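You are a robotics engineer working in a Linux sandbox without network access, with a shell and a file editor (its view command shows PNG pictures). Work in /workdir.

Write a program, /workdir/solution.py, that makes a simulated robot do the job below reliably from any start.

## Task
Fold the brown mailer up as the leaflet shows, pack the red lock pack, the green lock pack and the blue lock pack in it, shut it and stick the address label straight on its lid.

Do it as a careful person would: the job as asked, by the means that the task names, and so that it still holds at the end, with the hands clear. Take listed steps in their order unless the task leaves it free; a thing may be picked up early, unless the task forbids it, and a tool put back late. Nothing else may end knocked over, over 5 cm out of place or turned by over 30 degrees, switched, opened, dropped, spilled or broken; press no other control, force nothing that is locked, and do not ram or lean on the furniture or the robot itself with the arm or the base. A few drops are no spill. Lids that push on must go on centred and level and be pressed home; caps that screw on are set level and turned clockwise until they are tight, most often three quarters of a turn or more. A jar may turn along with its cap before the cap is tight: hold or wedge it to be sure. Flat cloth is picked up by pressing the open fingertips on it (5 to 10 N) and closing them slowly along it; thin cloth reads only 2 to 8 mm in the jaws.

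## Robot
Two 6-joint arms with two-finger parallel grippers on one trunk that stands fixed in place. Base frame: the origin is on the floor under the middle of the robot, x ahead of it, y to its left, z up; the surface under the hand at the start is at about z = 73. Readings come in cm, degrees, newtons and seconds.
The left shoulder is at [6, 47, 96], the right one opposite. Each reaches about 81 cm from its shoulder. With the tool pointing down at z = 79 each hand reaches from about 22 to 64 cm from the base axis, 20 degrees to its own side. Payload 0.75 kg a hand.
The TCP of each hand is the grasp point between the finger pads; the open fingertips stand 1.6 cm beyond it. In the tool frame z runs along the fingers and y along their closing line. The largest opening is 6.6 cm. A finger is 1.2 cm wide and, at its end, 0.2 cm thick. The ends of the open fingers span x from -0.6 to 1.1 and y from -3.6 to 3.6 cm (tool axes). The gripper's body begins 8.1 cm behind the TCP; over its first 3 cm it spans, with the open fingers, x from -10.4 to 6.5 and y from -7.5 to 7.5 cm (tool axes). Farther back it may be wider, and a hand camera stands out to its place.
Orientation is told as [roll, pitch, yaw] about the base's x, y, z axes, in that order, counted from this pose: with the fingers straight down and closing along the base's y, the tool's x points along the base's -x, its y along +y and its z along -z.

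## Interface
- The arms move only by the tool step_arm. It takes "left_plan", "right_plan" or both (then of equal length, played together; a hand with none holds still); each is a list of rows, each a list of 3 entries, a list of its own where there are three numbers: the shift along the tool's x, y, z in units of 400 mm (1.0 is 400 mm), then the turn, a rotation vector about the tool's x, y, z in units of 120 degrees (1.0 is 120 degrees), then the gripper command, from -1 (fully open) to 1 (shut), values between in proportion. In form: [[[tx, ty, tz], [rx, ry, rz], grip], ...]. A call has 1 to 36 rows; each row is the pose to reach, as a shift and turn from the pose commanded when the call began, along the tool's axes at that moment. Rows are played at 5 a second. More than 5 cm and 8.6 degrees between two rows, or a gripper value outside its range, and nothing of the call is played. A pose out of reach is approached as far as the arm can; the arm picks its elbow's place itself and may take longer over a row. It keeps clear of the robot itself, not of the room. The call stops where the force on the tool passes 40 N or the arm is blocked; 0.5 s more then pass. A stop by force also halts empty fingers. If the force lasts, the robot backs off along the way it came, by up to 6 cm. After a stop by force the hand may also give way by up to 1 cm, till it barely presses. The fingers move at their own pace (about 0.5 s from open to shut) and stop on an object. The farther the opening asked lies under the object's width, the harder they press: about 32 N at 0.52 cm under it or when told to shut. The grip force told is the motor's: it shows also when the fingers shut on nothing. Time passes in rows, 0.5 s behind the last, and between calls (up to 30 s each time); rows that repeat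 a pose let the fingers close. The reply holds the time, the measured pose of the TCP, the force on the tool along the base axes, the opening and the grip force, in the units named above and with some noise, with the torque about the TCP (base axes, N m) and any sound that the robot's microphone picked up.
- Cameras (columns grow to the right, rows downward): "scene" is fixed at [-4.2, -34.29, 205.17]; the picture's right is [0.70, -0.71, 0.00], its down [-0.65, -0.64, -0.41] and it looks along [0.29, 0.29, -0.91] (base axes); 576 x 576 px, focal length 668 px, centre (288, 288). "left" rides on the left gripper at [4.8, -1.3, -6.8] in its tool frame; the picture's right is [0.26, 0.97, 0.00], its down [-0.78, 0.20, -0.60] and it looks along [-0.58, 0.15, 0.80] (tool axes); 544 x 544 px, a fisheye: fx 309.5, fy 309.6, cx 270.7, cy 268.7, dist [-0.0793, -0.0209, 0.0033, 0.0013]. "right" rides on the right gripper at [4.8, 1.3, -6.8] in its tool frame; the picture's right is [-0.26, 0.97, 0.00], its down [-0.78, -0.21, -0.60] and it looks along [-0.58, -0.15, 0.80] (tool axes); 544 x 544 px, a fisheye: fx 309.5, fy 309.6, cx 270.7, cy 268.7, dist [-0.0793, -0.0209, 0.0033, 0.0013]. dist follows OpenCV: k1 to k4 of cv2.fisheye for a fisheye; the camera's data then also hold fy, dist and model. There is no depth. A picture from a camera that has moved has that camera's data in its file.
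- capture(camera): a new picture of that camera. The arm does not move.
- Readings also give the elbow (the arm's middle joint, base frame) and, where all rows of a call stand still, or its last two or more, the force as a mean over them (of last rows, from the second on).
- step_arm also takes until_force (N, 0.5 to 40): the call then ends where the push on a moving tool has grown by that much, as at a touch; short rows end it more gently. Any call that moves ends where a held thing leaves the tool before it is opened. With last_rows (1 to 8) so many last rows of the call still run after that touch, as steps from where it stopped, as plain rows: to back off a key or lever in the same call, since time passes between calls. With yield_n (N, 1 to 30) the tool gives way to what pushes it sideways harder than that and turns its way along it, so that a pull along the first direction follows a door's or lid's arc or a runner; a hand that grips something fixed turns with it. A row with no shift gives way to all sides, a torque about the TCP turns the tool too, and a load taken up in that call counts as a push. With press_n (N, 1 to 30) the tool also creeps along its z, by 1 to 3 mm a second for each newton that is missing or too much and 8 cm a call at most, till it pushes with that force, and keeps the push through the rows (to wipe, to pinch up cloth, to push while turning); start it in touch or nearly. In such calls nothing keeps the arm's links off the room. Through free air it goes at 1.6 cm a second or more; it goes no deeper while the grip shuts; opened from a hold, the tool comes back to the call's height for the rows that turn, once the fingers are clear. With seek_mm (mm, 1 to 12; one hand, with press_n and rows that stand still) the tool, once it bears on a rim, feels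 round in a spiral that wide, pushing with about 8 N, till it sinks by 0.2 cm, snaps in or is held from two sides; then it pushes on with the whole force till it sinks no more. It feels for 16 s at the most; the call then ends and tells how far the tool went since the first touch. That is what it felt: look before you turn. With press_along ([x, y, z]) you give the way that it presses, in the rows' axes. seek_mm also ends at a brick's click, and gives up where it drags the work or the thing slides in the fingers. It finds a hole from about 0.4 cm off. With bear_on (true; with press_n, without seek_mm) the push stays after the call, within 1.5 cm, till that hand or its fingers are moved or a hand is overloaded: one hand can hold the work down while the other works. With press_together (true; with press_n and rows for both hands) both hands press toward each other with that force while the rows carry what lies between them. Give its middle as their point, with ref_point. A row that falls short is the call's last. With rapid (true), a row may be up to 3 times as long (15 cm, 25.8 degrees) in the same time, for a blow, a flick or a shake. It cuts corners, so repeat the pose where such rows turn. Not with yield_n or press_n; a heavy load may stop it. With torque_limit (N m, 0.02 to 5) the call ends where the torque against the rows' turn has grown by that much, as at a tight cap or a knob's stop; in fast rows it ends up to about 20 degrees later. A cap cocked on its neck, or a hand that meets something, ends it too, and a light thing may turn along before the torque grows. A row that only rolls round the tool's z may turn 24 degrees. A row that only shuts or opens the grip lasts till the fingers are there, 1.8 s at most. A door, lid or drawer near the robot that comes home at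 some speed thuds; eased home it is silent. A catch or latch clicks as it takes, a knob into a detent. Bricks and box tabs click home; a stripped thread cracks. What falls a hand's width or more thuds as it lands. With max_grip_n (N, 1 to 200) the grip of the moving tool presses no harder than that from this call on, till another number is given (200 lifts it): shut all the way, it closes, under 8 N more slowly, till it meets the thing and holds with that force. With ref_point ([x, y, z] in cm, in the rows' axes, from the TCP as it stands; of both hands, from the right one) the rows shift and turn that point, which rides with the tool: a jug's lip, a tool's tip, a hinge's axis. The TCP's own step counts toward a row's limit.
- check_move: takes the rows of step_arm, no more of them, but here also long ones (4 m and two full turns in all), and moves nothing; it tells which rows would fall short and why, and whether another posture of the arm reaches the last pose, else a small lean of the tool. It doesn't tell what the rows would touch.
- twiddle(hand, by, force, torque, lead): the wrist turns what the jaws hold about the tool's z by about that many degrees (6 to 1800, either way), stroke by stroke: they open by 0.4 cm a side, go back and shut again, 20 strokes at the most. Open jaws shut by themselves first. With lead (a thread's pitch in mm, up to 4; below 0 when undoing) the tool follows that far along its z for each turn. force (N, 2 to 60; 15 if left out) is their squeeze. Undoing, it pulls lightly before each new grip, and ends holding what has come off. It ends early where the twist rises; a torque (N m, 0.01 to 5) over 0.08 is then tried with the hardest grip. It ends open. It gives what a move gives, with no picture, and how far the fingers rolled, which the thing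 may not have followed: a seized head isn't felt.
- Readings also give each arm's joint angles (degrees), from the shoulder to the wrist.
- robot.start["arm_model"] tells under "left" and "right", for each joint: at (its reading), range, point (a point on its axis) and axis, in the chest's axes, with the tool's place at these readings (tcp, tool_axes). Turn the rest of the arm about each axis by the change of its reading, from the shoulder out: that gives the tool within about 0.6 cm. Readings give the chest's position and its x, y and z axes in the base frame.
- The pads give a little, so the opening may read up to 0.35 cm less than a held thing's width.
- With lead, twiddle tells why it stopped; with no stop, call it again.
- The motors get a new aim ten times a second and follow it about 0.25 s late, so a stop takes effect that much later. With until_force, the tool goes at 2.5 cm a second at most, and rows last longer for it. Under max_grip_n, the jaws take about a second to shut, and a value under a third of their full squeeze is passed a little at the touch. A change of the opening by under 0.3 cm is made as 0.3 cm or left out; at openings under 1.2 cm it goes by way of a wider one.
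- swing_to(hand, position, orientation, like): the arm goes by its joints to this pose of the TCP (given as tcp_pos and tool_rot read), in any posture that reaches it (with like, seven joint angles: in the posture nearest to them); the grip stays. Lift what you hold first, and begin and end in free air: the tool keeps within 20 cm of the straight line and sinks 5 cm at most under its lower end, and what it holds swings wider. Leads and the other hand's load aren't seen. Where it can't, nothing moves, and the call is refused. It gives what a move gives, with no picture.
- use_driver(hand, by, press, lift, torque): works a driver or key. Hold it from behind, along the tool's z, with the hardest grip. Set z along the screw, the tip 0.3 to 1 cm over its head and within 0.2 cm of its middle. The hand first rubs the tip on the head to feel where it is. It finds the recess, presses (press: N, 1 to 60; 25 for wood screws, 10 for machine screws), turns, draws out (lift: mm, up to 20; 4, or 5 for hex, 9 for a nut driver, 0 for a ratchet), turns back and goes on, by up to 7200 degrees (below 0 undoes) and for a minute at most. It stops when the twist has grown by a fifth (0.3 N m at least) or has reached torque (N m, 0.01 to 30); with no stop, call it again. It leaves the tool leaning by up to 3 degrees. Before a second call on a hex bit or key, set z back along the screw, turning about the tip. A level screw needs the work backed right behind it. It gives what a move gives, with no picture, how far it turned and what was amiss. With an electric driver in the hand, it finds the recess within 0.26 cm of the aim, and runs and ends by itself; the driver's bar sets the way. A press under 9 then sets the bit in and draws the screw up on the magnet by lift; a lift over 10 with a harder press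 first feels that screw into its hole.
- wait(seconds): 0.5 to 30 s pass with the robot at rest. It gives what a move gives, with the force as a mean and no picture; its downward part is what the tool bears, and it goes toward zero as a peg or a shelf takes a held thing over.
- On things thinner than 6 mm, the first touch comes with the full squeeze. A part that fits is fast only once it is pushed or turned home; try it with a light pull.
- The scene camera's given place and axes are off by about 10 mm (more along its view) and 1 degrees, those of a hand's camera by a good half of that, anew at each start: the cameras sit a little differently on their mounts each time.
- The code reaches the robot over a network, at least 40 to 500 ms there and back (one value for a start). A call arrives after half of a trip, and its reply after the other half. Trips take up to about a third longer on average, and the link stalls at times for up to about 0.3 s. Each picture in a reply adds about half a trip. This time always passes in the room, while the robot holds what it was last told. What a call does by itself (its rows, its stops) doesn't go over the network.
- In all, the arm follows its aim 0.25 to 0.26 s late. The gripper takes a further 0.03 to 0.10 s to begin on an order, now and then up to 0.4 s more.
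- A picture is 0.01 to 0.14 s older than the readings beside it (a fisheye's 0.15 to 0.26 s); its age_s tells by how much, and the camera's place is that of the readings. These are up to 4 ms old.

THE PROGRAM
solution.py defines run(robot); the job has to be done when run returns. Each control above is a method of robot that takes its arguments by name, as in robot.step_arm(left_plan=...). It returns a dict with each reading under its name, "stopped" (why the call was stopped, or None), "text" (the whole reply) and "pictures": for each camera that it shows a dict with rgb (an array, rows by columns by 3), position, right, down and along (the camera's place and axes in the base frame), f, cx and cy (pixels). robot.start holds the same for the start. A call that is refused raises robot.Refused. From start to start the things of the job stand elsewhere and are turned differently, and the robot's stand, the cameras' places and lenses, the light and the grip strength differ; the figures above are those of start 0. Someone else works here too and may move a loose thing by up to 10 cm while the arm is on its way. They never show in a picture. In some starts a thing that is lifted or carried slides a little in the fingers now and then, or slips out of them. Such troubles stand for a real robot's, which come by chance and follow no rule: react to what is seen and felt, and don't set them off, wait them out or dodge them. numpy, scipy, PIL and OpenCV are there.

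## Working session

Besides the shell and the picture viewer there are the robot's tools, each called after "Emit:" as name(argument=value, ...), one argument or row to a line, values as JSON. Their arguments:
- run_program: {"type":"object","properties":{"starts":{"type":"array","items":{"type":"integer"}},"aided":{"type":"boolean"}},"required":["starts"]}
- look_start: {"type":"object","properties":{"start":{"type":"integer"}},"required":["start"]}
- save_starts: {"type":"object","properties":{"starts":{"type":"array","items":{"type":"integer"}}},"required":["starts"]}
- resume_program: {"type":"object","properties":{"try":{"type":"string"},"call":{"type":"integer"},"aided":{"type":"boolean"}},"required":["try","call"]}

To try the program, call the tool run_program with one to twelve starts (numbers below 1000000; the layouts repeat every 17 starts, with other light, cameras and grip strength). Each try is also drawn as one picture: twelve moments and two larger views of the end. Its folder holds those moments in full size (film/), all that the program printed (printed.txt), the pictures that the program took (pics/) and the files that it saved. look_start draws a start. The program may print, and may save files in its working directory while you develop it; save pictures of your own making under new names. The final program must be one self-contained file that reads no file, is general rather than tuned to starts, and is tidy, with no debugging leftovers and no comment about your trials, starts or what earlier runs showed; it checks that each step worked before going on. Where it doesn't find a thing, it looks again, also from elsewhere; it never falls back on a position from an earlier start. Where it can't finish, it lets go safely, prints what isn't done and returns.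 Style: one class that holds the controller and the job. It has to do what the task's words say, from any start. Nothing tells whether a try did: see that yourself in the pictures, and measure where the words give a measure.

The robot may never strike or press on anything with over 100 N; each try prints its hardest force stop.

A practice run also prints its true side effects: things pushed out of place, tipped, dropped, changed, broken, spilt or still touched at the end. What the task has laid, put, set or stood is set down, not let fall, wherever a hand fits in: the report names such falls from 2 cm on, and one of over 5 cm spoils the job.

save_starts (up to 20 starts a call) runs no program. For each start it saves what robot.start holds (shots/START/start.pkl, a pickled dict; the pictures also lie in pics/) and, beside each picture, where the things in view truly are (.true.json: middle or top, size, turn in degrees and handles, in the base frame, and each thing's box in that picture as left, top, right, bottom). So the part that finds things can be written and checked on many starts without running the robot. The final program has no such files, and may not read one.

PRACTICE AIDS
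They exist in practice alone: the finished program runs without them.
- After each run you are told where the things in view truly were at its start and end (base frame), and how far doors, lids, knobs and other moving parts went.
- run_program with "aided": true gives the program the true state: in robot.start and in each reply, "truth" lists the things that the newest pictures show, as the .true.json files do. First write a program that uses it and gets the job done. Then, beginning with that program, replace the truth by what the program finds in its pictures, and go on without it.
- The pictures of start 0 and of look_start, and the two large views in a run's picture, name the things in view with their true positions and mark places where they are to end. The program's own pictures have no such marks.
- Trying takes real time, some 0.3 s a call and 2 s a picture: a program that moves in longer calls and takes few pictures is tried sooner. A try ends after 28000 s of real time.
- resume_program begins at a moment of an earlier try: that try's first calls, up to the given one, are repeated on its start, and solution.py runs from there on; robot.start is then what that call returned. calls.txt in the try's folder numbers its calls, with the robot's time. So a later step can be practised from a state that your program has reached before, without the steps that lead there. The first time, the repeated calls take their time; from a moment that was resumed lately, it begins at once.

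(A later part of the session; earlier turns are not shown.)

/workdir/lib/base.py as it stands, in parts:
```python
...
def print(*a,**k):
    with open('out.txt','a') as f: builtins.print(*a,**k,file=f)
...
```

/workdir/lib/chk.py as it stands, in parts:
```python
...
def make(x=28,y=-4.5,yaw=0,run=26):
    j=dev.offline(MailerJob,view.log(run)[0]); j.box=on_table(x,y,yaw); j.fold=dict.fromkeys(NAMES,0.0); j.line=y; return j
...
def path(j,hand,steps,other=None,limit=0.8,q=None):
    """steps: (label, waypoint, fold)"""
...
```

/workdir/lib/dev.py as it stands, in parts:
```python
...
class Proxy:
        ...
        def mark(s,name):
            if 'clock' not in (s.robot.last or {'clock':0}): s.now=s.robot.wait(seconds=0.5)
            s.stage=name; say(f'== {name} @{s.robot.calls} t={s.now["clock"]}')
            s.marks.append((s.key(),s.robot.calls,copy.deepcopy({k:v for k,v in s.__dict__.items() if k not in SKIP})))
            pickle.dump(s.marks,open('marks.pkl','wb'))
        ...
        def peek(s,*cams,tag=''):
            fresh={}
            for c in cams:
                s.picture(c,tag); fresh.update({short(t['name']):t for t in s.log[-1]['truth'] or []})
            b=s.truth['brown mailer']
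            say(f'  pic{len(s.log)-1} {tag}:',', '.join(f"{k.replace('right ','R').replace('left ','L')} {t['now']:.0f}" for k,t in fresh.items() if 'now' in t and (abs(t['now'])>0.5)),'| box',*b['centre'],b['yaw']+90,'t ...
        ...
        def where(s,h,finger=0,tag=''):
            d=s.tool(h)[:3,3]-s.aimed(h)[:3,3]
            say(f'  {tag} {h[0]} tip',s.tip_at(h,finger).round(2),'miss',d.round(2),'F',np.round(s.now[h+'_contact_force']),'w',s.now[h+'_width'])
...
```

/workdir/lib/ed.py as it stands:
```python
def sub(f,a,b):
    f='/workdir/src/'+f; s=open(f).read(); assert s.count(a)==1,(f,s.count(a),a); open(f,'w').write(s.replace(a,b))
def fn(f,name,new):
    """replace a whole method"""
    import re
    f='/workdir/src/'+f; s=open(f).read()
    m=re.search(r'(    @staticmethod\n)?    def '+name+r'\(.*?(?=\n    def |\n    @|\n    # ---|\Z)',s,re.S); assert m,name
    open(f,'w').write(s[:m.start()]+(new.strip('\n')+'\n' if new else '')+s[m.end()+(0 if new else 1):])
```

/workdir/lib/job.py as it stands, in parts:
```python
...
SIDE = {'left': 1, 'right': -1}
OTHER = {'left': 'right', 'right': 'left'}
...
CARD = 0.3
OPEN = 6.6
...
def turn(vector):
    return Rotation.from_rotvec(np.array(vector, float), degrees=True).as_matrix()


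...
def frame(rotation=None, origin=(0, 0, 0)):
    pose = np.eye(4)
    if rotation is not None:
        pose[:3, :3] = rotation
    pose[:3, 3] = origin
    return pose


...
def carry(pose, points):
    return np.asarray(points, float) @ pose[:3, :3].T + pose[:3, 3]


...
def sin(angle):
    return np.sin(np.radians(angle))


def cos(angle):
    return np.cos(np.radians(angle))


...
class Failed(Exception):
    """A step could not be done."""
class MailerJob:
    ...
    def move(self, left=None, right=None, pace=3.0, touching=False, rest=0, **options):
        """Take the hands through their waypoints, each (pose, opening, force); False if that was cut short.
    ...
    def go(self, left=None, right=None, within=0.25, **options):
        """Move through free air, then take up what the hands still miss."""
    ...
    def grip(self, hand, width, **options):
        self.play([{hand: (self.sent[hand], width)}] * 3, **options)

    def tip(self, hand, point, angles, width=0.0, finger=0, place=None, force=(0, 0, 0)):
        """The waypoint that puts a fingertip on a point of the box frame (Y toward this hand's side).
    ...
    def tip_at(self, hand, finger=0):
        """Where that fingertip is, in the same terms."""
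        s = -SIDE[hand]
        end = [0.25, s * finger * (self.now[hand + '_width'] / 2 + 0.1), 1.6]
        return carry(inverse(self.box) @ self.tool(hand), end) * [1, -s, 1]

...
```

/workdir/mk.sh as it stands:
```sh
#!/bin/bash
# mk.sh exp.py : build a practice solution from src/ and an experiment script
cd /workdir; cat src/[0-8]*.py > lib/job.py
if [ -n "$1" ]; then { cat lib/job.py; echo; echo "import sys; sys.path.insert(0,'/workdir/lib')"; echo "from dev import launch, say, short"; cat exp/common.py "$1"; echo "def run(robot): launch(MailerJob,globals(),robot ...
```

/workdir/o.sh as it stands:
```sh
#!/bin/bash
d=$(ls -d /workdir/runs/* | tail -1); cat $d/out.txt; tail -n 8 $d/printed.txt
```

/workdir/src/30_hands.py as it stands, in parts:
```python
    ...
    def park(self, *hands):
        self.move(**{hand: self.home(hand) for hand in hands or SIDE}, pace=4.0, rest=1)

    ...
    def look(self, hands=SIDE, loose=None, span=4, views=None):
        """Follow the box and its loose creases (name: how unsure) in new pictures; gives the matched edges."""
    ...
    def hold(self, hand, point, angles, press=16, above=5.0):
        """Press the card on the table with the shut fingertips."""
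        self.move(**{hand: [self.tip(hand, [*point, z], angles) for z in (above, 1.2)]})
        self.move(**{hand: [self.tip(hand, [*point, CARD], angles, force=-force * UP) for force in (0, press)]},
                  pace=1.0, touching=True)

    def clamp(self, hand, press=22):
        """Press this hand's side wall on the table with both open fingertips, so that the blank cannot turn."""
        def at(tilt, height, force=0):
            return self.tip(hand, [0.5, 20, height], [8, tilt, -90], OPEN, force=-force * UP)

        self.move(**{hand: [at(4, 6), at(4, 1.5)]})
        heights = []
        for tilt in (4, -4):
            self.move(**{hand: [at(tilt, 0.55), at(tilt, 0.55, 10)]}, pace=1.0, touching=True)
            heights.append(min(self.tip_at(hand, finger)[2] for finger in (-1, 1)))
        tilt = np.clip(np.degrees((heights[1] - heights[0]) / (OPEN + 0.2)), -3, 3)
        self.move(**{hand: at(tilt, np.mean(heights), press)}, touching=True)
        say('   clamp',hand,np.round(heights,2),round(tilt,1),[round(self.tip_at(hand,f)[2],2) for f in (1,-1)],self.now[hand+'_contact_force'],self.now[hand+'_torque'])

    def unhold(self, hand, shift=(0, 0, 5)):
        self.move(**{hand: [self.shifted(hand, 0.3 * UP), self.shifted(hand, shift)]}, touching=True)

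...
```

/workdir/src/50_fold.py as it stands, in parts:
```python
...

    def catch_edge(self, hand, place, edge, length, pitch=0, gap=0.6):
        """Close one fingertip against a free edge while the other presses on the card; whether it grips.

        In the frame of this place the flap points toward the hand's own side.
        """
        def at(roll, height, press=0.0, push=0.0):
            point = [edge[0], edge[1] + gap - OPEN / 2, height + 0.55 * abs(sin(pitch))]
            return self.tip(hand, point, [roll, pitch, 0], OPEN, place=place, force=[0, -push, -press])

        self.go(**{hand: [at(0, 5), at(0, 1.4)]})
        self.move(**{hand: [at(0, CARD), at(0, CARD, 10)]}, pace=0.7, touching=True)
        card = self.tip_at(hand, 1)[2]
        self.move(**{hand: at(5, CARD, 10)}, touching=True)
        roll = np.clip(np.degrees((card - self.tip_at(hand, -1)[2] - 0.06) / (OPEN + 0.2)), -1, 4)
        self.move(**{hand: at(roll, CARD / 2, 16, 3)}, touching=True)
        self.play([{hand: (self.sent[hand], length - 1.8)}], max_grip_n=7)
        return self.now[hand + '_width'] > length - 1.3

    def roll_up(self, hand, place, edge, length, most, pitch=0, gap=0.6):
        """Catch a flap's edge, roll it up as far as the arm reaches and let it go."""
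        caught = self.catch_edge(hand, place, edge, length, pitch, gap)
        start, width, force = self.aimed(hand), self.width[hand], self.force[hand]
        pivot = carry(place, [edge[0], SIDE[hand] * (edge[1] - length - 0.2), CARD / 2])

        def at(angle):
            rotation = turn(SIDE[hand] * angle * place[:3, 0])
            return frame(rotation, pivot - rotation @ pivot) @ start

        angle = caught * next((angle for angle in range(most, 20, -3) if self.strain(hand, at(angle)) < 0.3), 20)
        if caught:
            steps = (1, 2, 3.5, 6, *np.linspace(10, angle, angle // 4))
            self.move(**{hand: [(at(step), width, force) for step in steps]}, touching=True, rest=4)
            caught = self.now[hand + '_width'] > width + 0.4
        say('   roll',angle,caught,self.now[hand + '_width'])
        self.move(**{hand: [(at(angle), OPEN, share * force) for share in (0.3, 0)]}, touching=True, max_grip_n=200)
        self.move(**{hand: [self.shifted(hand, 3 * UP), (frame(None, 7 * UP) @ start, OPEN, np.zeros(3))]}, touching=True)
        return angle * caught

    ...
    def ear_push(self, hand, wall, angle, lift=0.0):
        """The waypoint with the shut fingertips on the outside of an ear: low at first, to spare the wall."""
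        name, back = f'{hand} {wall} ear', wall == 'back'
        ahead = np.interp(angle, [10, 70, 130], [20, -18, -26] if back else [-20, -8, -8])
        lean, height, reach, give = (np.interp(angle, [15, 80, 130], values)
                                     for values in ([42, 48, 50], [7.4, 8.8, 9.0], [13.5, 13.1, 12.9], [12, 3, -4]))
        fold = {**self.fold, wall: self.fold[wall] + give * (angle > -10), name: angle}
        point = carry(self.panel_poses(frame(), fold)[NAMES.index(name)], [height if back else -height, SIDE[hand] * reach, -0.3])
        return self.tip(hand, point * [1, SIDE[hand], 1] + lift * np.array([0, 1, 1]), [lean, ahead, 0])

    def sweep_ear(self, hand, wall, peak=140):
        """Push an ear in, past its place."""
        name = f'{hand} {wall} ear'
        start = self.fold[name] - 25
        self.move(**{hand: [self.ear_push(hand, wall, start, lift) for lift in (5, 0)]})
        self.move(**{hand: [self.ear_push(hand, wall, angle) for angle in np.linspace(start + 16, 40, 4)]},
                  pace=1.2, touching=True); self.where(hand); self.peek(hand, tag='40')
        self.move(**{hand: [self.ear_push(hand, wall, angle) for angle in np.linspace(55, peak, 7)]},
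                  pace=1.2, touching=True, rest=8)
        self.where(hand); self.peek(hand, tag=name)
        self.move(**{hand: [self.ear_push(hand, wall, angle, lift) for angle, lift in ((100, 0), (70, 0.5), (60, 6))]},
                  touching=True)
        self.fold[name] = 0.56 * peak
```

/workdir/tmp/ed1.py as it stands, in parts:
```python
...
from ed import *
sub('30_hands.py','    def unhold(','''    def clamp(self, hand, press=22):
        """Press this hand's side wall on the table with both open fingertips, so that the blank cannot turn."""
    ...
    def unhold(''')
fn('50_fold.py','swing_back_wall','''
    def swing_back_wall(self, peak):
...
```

```bash
cd /workdir; python3 - <<'E'
import sys; sys.path.insert(0,'lib')
from ed import *
sub('50_fold.py',"def catch_edge(self, hand, place, edge, length, pitch=0, gap=0.6):","def catch_edge(self, hand, place, edge, length, pitch=0, spin=0, gap=0.6):")
sub('50_fold.py',"[roll, pitch, 0], OPEN, place=place","[roll, pitch, spin], OPEN, place=place")
sub('50_fold.py',"self.tip_at(hand, 1)[2]","self.tip_at(hand, cos(spin))[2]")
sub('50_fold.py',"self.tip_at(hand, -1)[2] - 0.06","self.tip_at(hand, -cos(spin))[2] - 0.06")
sub('50_fold.py',"most, pitch=0, gap=0.6):","most, pitch=0, spin=0, gap=0.6):")
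sub('50_fold.py',"length, pitch, gap)","length, pitch, spin, gap)")
sub('30_hands.py',"def clamp(self, hand, press=22):","def clamp(self, hand, point=(0.5, 20), width=OPEN, press=20):")
sub('30_hands.py',"[0.5, 20, height], [8, tilt, -90], OPEN","[*point, height], [8, tilt, -90], width")
sub('30_hands.py',"/ (OPEN + 0.2)), -3, 3)","/ (width + 0.2)), -3, 3)")
E
cat >> src/50_fold.py <<'E'

    def claw(self, hand, y, z, lean, width):
        """The waypoint with the inner fingertip here in the side wall's cross-section."""
        return self.tip(hand, [-0.8, y, z], [lean, -3, 180], width, -1)
E
./mk.sh; cat > tmp/p7.py <<'E'
import sys; sys.path.insert(0,'/workdir/lib')
from chk import *
j=make(37.8,2); j.fold.update({'left wing':15,'back':79,'front':76,'lid':10})
for h in SIDE:
  start=j.tip(h,[-0.8,22.55+.6-3.3,0.15],[0,0,180],6.6)[0]; pivot=carry(j.box,[0,SIDE[h]*16.1,0.15]); S=[]
  for a in (0,25,35,40,44):
    R=turn([SIDE[h]*a,0,0]); S.append((a,(frame(R,pivot-R@pivot)@start,5.9),{}))
  path(j,h,S,limit=1.2)
print('clamp')
for Y,w,X in ((13.8,6.6,-0.3),(14.2,5.5,-0.8)):
  path(j,'right',[(t,j.tip('right',[X,Y,0.3],[8,t,-90],w),{'right inner':16}) for t in (-4,4)],limit=1.5)
  path(j,'left',[(t,j.tip('left',[X,Y,0.3],[8,t,-90],w),{'left inner':16,'left front ear':68,'left back ear':68}) for t in (-4,4)],limit=1.5)
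j.fold.update({f'{h} {w} ear':75 for h in SIDE for w in ('front','back')}); j.fold['back']=75
print('claw')
for h in SIDE:
  o=OTHER[h]; H=j.tip(o,[-1,1.5,0.3],[18,-6,-90]); path(j,o,[('hold',H,{})],limit=2)
  path(j,h,[(a[0],j.claw(h,*a),{}) for a in [(23.3,.7,12,0),(20,3.2,25,0),(13.7,7.4,45,3),(8.6,7.55,40,4.5),(5.8,5.4,25,4.4),(6.9,3.3,10,2.8),(8.4,2.3,0,1.0)]],H,limit=1.5)
E
python3 tmp/p7.py | cut -c1-220
```

```text
       0 reach 0.0 q [  39   32  109    0   39 -141] table 7.0 plat 6.9 xmax 43  {'f+:Louter': 1.1, 'f+:Ltop': 0.5, 'f+:Linner': -0.2, 'f-:Linner': 0.3}
      25 reach 0.0 q [  48   41   91  -18   68 -122] table 5.6 plat 6.9 xmax 43  {'f+:Louter': 0.9, 'f+:Ltop': 0.5, 'f+:Linner': 0.1, 'fish:Lwing': 0.1}
      35 reach 0.0 q [  51   47   83  -21   80 -119] table 4.7 plat 6.9 xmax 43  {'f+:Louter': 0.8, 'f+:Ltop': 0.5, 'f+:Linner': 0.1, 'fish:Lwing': 0.1}
      40 reach 0.0 q [  52   50   78  -23   86 -119] table 4.2 plat 6.9 xmax 43  {'f+:Louter': 0.8, 'f+:Ltop': 0.5, 'f+:Linner': 0.2, 'fish:Lwing': 0.1}
      44 reach 0.0 q [  53   53   74  -25   91 -119] table 3.7 plat 6.9 xmax 43  {'f+:Louter': 0.7, 'f+:Ltop': 0.5, 'f+:Linner': 0.2, 'fish:Lback ear': 1.2, 'fish:Lwing': 0.1}
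       0 reach 0.0 q [  43   35  102    0   42 -137] table 7.0 plat 6.9 xmax 43  {'f+:Rinner': 0.2, 'f-:Router': 1.0, 'f-:Rtop': 0.4, 'f-:Rinner': -0.1}
      25 reach 0.0 q [  51   46   82  -16   73 -121] table 5.6 plat 6.9 xmax 43  {'f-:Router': 0.8, 'f-:Rtop': 0.4, 'f-:Rinner': 0.1}
      35 reach 0.0 q [  54   52   72  -20   86 -119] table 4.7 plat 6.9 xmax 43  {'f-:Router': 0.8, 'f-:Rtop': 0.4, 'f-:Rinner': 0.2}
      40 reach 0.0 q [  55   56   66  -22   92 -119] table 4.2 plat 6.9 xmax 43  {'f-:Router': 0.7, 'f-:Rtop': 0.4, 'f-:Rinner': 0.2}
      44 reach 0.0 q [  56   59   61  -23   98 -119] table 3.7 plat 6.9 xmax 43  {'f-:Router': 0.7, 'f-:Rtop': 0.4, 'f-:Rinner': 0.3, 'fish:Rback ear': 1.2}
clamp
      -4 reach 0.0 q [ 47  38  98   4  35 134] table 6.3 plat 11.1 xmax 44  {'f+:Rwing': 1.2, 'f+:Router': 0.1, 'f+:Rtop': 1.2, 's+:Rwing': 0.8, 'f-:Rfront ear': 0.7, 'f-:Router': -0.2, 'f-:Rtop': 1.1, 's-:Rfront ear': 0
       4 reach 0.0 q [ 44  40  93  12  45 125] table 6.3 plat 12.6 xmax 46  {'f+:Rback ear': 1.0, 'f+:Rwing': 1.0, 'f+:Router': -0.2, 'f+:Rtop': 1.1, 's+:Rback ear': 1.0, 's+:Rwing': 0.2, 'f-:Router': 0.2, 'f-:Rtop': 1.2
      -4 reach 0.0 q [ 43  34 106   6  32 128] table 6.3 plat 11.1 xmax 44  {'f+:Lfront ear': 1.5, 'f+:Louter': -0.2, 'f+:Ltop': 1.0, 's+:Lfront ear': 1.5, 'f-:Lwing': 0.7, 'f-:Louter': 0.1, 'f-:Ltop': 1.1, 's-:Lwing': 0
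       4 reach 0.0 q [ 40  37 100  13  42 120] table 6.3 plat 12.6 xmax 46  {'f+:Lfront ear': 1.5, 'f+:Louter': 0.1, 'f+:Ltop': 1.1, 'f-:Lback ear': 1.4, 'f-:Lwing': 1.0, 'f-:Louter': -0.2, 'f-:Ltop': 1.0, 'f-:Linner': 1
      -4 reach 0.0 q [ 47  37 100   4  35 134] table 6.3 plat 10.6 xmax 44  {'f+:Router': 0.1, 'f+:Rtop': 0.9, 'f+:Rinner': 1.4, 'f-:Rfront ear': 0.8, 'f-:Router': -0.1, 'f-:Rtop': 0.7, 'f-:Rinner': 1.2, 's-:Rfront ear':
       4 reach 0.0 q [ 44  39  94  12  44 125] table 6.3 plat 12.1 xmax 45  {'f+:Rwing': 1.2, 'f+:Router': -0.1, 'f+:Rtop': 0.7, 'f+:Rinner': 1.2, 's+:Rwing': 0.5, 'f-:Router': 0.1, 'f-:Rtop': 0.9, 'f-:Rinner': 1.4, 'rai
      -4 reach 0.0 q [ 43  33 108   6  31 128] table 6.3 plat 10.6 xmax 44  {'f+:Louter': -0.1, 'f+:Ltop': 0.6, 'f+:Linner': 1.2, 'f-:Lwing': 1.3, 'f-:Louter': 0.1, 'f-:Ltop': 0.8, 'f-:Linner': 1.3, 's-:Lwing': 0.7, 'rai
       4 reach 0.0 q [ 40  36 102  13  41 120] table 6.3 plat 12.1 xmax 45  {'f+:Louter': 0.1, 'f+:Ltop': 0.8, 'f+:Linner': 1.3, 'f-:Lwing': 1.2, 'f-:Louter': -0.1, 'f-:Ltop': 0.6, 'f-:Linner': 1.2, 's-:Lwing': 0.4, 'rai
claw
    hold reach 0.0 q [ 55  47  81   9  34 139] table 5.6 plat 10.0 xmax 43  {'f+:base': -0.1, 'f-:base': -0.2, 'f-:front': 1.8, 'f-:Rfront ear': 1.7, 's-:front': 2.0, 'rail:front': 1.1, 'rail:lid': 1.7, 'rail:Rwing': 1.7
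    23.3 reach 0.0 q [  30   26  122   22   24 -169] table 6.7 plat 6.1 xmax 43 hands 15.5 {'f+:Linner': 0.7, 'f-:Linner': 0.7}
      20 reach 0.0 q [ 28  24 124  52  26 163] table 8.1 plat 6.1 xmax 43 hands 14.9 {}
    13.7 reach 0.0 q [ 27  25 125  87  37 131] table 7.4 plat 6.1 xmax 43 hands 10.2 {}
     8.6 reach 0.0 q [ 35  27 118  78  30 147] table 8.0 plat 6.1 xmax 43 hands 5.4 {'f-:Lfront ear': 1.1, 'fish:Lwing': 1.4}
     5.8 reach 0.0 q [  43   30  107   36   28 -166] table 8.4 plat 6.4 xmax 43 hands 3.2 {'f-:Lfront ear': -0.1, 'fish:Lwing': 1.4}
     6.9 reach 0.0 q [  48   35   97    7   39 -137] table 8.9 plat 6.4 xmax 43 hands 1.5 {'f-:Lfront ear': -0.4, 'f-:Lback ear': 1.4, 'fish:Lwing': 1.4}
     8.4 reach 0.0 q [  51   38   91   -3   49 -128] table 9.0 plat 6.4 xmax 43 hands -0.1 {'f+:Lfront ear': 1.3, 'f-:Lfront ear': -0.8, 'f-:Lback ear': 1.3, 'fish:Lwing': 1.4}
    hold reach 0.0 q [ 52  42  91  13  29 133] table 5.6 plat 10.0 xmax 43  {'f+:base': -0.1, 'f+:front': 1.8, 'f+:Lfront ear': 1.7, 'f-:base': -0.1, 'rail:front': 1.1, 'rail:lid': 1.7, 'rail:Lwing': 1.7, 'd405:Lfront ea
    23.3 reach 0.0 q [  36   28  117   18   26 -160] table 6.7 plat 6.1 xmax 43 hands 15.5 {'f+:Rinner': 0.7, 'f-:Rinner': 0.7}
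      20 reach 0.0 q [ 34  26 119  48  26 172] table 8.1 plat 6.1 xmax 43 hands 14.9 {}
    13.7 reach 0.0 q [ 33  27 120  88  35 136] table 7.4 plat 6.1 xmax 43 hands 10.2 {}
     8.6 reach 0.0 q [ 40  30 112  76  28 155] table 8.0 plat 6.1 xmax 43 hands 5.4 {'f+:Rfront ear': 1.1}
     5.8 reach 0.0 q [  47   34   99   30   29 -157] table 8.4 plat 6.4 xmax 43 hands 3.2 {'f+:Rfront ear': -0.2, 'f+:Rback ear': 1.4}
     6.9 reach 0.0 q [  51   39   88    6   43 -132] table 8.9 plat 6.4 xmax 43 hands 1.5 {'f+:Rfront ear': -0.4, 'f+:Rback ear': 1.3}
     8.4 reach 0.0 q [  53   43   81   -3   54 -125] table 9.0 plat 6.4 xmax 43 hands -0.1 {'f+:Rfront ear': -0.8, 'f+:Rback ear': 1.2, 'f-:Rfront ear': 1.3}
```

```bash
cd /workdir; python3 - <<'E'
import sys; sys.path.insert(0,'lib')
from ed import *
sub('30_hands.py',"[*point, height], [8, tilt, -90], width","[*point, height], [10, tilt, -90], width")
fn('50_fold.py','claw','''
    def claw(self, hand, y, z, lean, width):
        """The waypoint with the inner fingertip here in the side wall's cross-section."""
        return self.tip(hand, [-0.8, y, z], [lean, -4, 180 - 1.5 * lean], width, -1)

    def open_side(self, hand):
        """Crease a side's inner wall till a finger fits under its edge."""
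        name = f'{hand} inner'
        for attempt in range(6):
            peak = self.fold[name] + self.roll_up(hand, self.box, (-0.8, 22.55), 6.25, 44, pitch=-6, spin=180, gap=0.45)
            self.fold[name] = max(self.fold[name], 0.5 * (peak - 13))
            self.park(hand)
            self.look(loose={name: 8})
            if self.fold[name] > 12.5:
                return
        raise Failed(f'the {hand} side wall could not be lifted off the table')

    def raise_side(self, hand):
        """Lift a side wall and lay its inner half over the ears."""
        rest = self.fold[f'{hand} inner']

        def arc(angle, reach, drop):
            return self.claw(hand, 16.3 + reach * cos(angle), CARD / 2 + reach * sin(angle) - drop, 14, 0)

        drop = min(1.3, 6.25 * sin(rest) - 0.6)
        self.go(**{hand: [arc(rest, 7.6, down) for down in (-4, drop + 1.3 * sin(rest))]})
        self.move(**{hand: [arc(angle, 5.7, drop - 0.3 * sin(angle)) for angle in np.arange(rest, 50, 6)]}, pace=0.8, touching=True)
        self.where(hand,-1); self.peek(hand)
        for point in ((17.3, 5.6, 14, 0), (13.5, 7.8, 14, 1), (8.6, 8.0, 10, 4)):
            self.move(**{hand: self.claw(hand, *point)}, pace=1.0, touching=True); self.where(hand,-1); self.peek(hand)
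''')
E
cat > exp/e23.py <<'E'
def script(j):
    if j.stage=='back':
        for h in SIDE: j.open_side(h)
        j.mark('caught')
    if j.stage=='caught':
        for h in SIDE:
            j.clamp(OTHER[h],(-1.2,14.0),4.8); j.sweep_ear(h,'front'); j.sweep_ear(h,'back'); j.unhold(OTHER[h],(0,0,12)); j.park()
            j.look(loose={f'{h} front ear':15,f'{h} back ear':15,'front':5,'back':5,'left inner':4,'right inner':4}); j.mark(h+' ears')
    h='right'; o='left'
    if j.stage=='right ears':
        j.hold(o,(-1,1.5),(18,-6,-90),15,above=10); j.raise_side(h); j.unhold(o,(0,0,10)); j.park(o); j.peek(o); j.mark('over')
    for a in [(5.8,5.6,3,4.6),(5.9,3.9,0,3.9),(6.9,2.8,0,2.8),(7.8,2.3,0,1.8),(8.4,2.3,0,1.0)]:
        j.move(**{h:j.claw(h,*a)},pace=1,touching=True); j.where(h,-1,a); j.peek(h)
    j.grip(h,0.3); j.where(h,-1); j.peek(h,o,tag='shut'); j.mark('pinched')
E
python3 - <<'E'
import sys; sys.path.insert(0,'/workdir/lib')
from ed import *
sub('50_fold.py',"touching=True); self.where(hand); self.peek(hand, tag='40')","touching=True)")
sub('50_fold.py',"        self.where(hand); self.peek(hand, tag=name)\n","")
sub('50_fold.py',"([42, 48, 50], [7.4, 8.8, 9.0], [13.5, 13.1, 12.9], [12, 3, -4])","([42, 48, 50], [7.4, 8.6, 8.2], [13.5, 13.1, 12.9], [12, 6, 12])")
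E
./mk.sh exp/e23.py
```

```text
(no output)
```

Emit:
resume_program(
  try="045_start4",
  call=168,
  aided=true,
)

```text
start 4: the program ran to its end; ended at 611 s after 98 calls; force stops 0; side effects: none; picture: runs/048_start4/film.png
truly, at the start (base frame, cm): brown mailer middle [28.7, -3.6, 73.1], turned -103.0 degrees; red lock pack middle [26.3, 26.7, 74.0], turned -96.0 degrees; brown mailer inside top [29.1, -3.6, 73.3], turned -103.0 degrees; green lock pack middle [37.5, 25.1, 74.0], turned 89.0 degrees; blue lock pack middle [45.9, 14.7, 74.0], turned -88.0 degrees; address label middle [49.5, -35.0, 80.5], turned -111.0 degrees; brown mailer left inner wall middle [33.1, 15.4, 73.1], turned to 0.0 degrees (shut 90.0, open 0.0); brown mailer left wall top middle [32.3, 12.0, 73.1], turned to 0.0 degrees (shut 90.0, open 0.0); brown mailer left back ear middle [40.0, 5.7, 73.1], turned to 0.0 degrees (shut 90.0, open 0.0); brown mailer left outer wall middle [31.5, 8.6, 73.1], turned to -0.0 degrees (shut 90.0, open 0.0); brown mailer right back ear middle [34.7, -16.9, 73.1], turned to 0.0 degrees (shut 90.0, open 0.0); brown mailer left lid wing middle [48.6, 2.6, 73.1], turned to 0.0 degrees (shut 90.0, open 0.0); brown mailer right outer wall middle [25.8, -15.7, 73.1], turned to -0.0 degrees (shut 90.0, open 0.0); brown mailer right wall top middle [25.0, -19.1, 73.1], turned to 0.0 degrees (shut 90.0, open 0.0); brown mailer back wall middle [37.5, -5.6, 73.1], turned to -0.0 degrees (shut 90.0, open 0.0); brown mailer right inner wall middle [24.3, -22.5, 73.1], turned to 0.0 degrees (shut 90.0, open 0.0)
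truly, at the end (base frame, cm): brown mailer middle [39.5, 9.2, 73.1], turned -93.0 degrees; red lock pack middle [55.7, 18.9, 76.0], turned 180.0 degrees; brown mailer inside top [39.9, 9.2, 73.3], turned -93.0 degrees; green lock pack middle [55.7, 19.8, 74.0], turned -179.0 degrees; blue lock pack middle [56.9, 27.0, 74.0], turned 0.0 degrees; address label middle [49.5, -35.0, 80.5], turned -111.0 degrees; brown mailer right inner wall middle [38.5, -8.7, 76.6], turned to 49.3 degrees (shut 90.0, open 0.0); brown mailer right wall top middle [38.6, -6.7, 73.9], turned to 1.0 degrees (shut 90.0, open 0.0); brown mailer right outer wall middle [38.8, -3.2, 73.5], turned to 6.8 degrees (shut 90.0, open 0.0); brown mailer right front ear middle [34.7, -0.2, 76.7], turned to 75.3 degrees (shut 90.0, open 0.0); brown mailer right back ear middle [43.3, -0.9, 76.7], turned to 70.1 degrees (shut 90.0, open 0.0); brown mailer left lid wing middle [47.9, 19.2, 85.1], turned to 14.2 degrees (shut 90.0, open 0.0); brown mailer right lid wing middle [47.2, -1.8, 85.0], turned to 0.1 degrees (shut 90.0, open 0.0); brown mailer tuck flap middle [48.8, 8.7, 93.4], turned to 0.2 degrees (shut 90.0, open 0.0); brown mailer front wall middle [32.8, 9.6, 76.2], turned to 74.8 degrees (shut 90.0, open 0.0); brown mailer lid middle [47.8, 8.7, 84.9], turned to 8.7 degrees (shut 90.0, open 0.0)
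truly, parts that move: brown mailer left inner wall turns from 90 (shut) to 0 (open) degrees: 0 at the start, 0 to 41.3 on the way, 16.7 at the end; brown mailer left wall top turns from 90 (shut) to 0 (open) degrees: 0 at the start, -0.6 to 1.4 on the way, 1.2 at the end; brown mailer left back ear turns from 90 (shut) to 0 (open) degrees: 0 at the start, -0.8 to 125.4 on the way, 67.4 at the end; brown mailer left outer wall turns from 90 (shut) to 0 (open) degrees: -0 at the start, -0.1 to 0.1 on the way, 0.1 at the end; brown mailer right back ear turns from 90 (shut) to 0 (open) degrees: 0 at the start, -0.8 to 130.4 on the way, 70.1 at the end; brown mailer left lid wing turns from 90 (shut) to 0 (open) degrees: 0 at the start, 0 to 14.2 on the way, 14.2 at the end; brown mailer right outer wall turns from 90 (shut) to 0 (open) degrees: -0 at the start, -0.1 to 22.1 on the way, 6.8 at the end; brown mailer right wall top turns from 90 (shut) to 0 (open) degrees: 0 at the start, -1.4 to 12.1 on the way, 1 at the end
```

```bash
cd /workdir; ./o.sh; python3 lib/view.py - "range(max(0,len(L)-18),len(L))" 6 270
```

```text
resumed 0.02 045_start4 back
   roll 44 True 5.51
  look1 [38.1  1.3] 0.0 err [0.3 0.3 0. ] good 644/778 Linner 17/17
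   roll 44 True 5.81
  look3 [38.4  2.2] 1.1 err [0.5 0.3 0.1] good 639/737 Rinner 10/13
   roll 44 True 5.61
  look5 [38.4  2.9] 1.6 err [ 0.4  0.4 -0.4] good 567/806 Rinner 25/25
== caught @203 t=470.6
   clamp right [0.22 0.26] 0.4 [np.float64(0.23), np.float64(0.29)] [-7.5, -8.3, 22.8] [0.14, -0.56, -0.22]
   ?208 {'l platform': 0.5, 'l reach': 0.2}
  look7 [38.3  2.8] 1.9 err [ 0.3  0.3 -0.1] good 683/793 Lfront ear 65/61 Lback ear 68/68 front 72/None back 73/None Linner 17/17 Rinner 26/25
== left ears @220 t=518.2
   clamp left [0.08 0.11] 0.3 [np.float64(0.04), np.float64(0.11)] [-10.3, 9.0, 29.5] [-0.01, -0.59, 0.23]
   ?225 {'r reach': 0.1}
   ?229 {'r leaflet': 1.6}
   ?230 {'r leaflet': 0.8}
  look9 [38.3  2.6] 1.6 err [ 0.2  0.2 -0.4] good 722/814 Rfront ear 76/76 Rback ear 71/70 front 74/None back 75/None Linner 18/17 Rinner 27/26
== right ears @237 t=566.0
   r tip [-0.51 21.29  2.93] miss [ 0.33 -0.94 -0.16] F [-4. -9. -1.] w 0.0
  pic10 : Rinner 41, front 75, Rtop 1, Lfront ear 61, back 75, Lback ear 67, Rfront ear 76, Rback ear 70 | box 38.3 2.4 73.1 2.0 tilt 0
   r tip [-0.49 17.62  5.63] miss [ 0.32 -0.31  0.04] F [-0. -2. -5.] w 0.0
  pic11 : Rinner 66, front 75, Rtop 12, Lfront ear 61, Router 4, back 75, Rfront ear 76, Lback ear 67, Rback ear 70 | box 38.3 2.4 73.1 2.0 tilt 0
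   r tip [-0.49 14.03  7.58] miss [ 0.32 -0.52 -0.22] F [-7. -9.  0.] w 1.02
  pic12 : Rinner 80, front 75, Rtop 12, Rfront ear 76, Lfront ear 61, Router 22, back 75, Rback ear 70, Lback ear 67 | box 38.3 2.4 73.1 2.0 tilt 0
   r tip [-0.6   8.92  7.91] miss [ 0.21 -0.31 -0.08] F [ -6. -10.   2.] w 4.01
  pic13 : Rinner 97, front 75, Rfront ear 76, Lfront ear 61, Router 18, Rback ear 70, Rtop 10, back 75, Lback ear 67 | box 38.3 2.4 73.1 2.0 tilt 0
  pic14 : Rinner 50, Rtop 1, Rfront ear 75, Router 7, Rback ear 70, Lwing 14, lid 9, Lfront ear 61 | box 39.5 9.2 73.1 -3.0 tilt 0
== over @252 t=598.4
  (5.8, 5.6, 3, 4.6) r tip [-0.78  5.94  5.4 ] miss [ 0.03 -0.14 -0.21] F [ -8. -10.   1.] w 4.59
  pic15 : Rinner 50, Rtop 1, Rfront ear 75, Router 7, Rback ear 70, Lwing 14, front 75, lid 9 | box 39.5 9.2 73.1 -3.0 tilt 0
  (5.9, 3.9, 0, 3.9) r tip [-0.94  5.94  3.87] miss [-0.14 -0.03 -0.03] F [ -7. -11.   2.] w 3.88
  pic16 : Rinner 50, Rtop 1, Router 7, Rfront ear 75, Rback ear 70, Lwing 14, front 75, lid 9 | box 39.5 9.2 73.1 -3.0 tilt 0
  (6.9, 2.8, 0, 2.8) r tip [-0.8   6.85  2.81] miss [0.01 0.06 0.02] F [2. 2. 3.] w 2.79
  pic17 : Rinner 50, Rtop 1, Router 7, Rfront ear 75, Rback ear 70, Lwing 14, front 75, lid 9 | box 39.5 9.2 73.1 -3.0 tilt 0
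  (7.8, 2.3, 0, 1.8) r tip [-0.76  7.75  2.31] miss [0.05 0.06 0.01] F [1. 2. 2.] w 1.8
  pic18 : Rinner 50, Rtop 1, Router 7, Rfront ear 75, Rback ear 70, Lwing 14, front 75, lid 9 | box 39.5 9.2 73.1 -3.0 tilt 0
  (8.4, 2.3, 0, 1.0) r tip [-0.85  8.45  2.17] miss [-0.04 -0.04 -0.13] F [ 6.  9. -6.] w 0.99
  pic19 : Rinner 49, Rtop 1, Router 7, Rfront ear 75, Rback ear 70, Lwing 14, front 75, lid 9 | box 39.5 9.2 73.1 -3.0 tilt 0
   r tip [-0.79  8.82  2.21] miss [ 0.01 -0.1  -0.09] F [ 8. 12. -7.] w 0.37
  pic21 shut: Rinner 49, Rtop 1, Router 7, Rfront ear 75, Rback ear 70, Lwing 14, front 75, lid 9 | box 39.5 9.2 73.1 -3.0 tilt 0
== pinched @266 t=611.2
end @266 t=611.2
```

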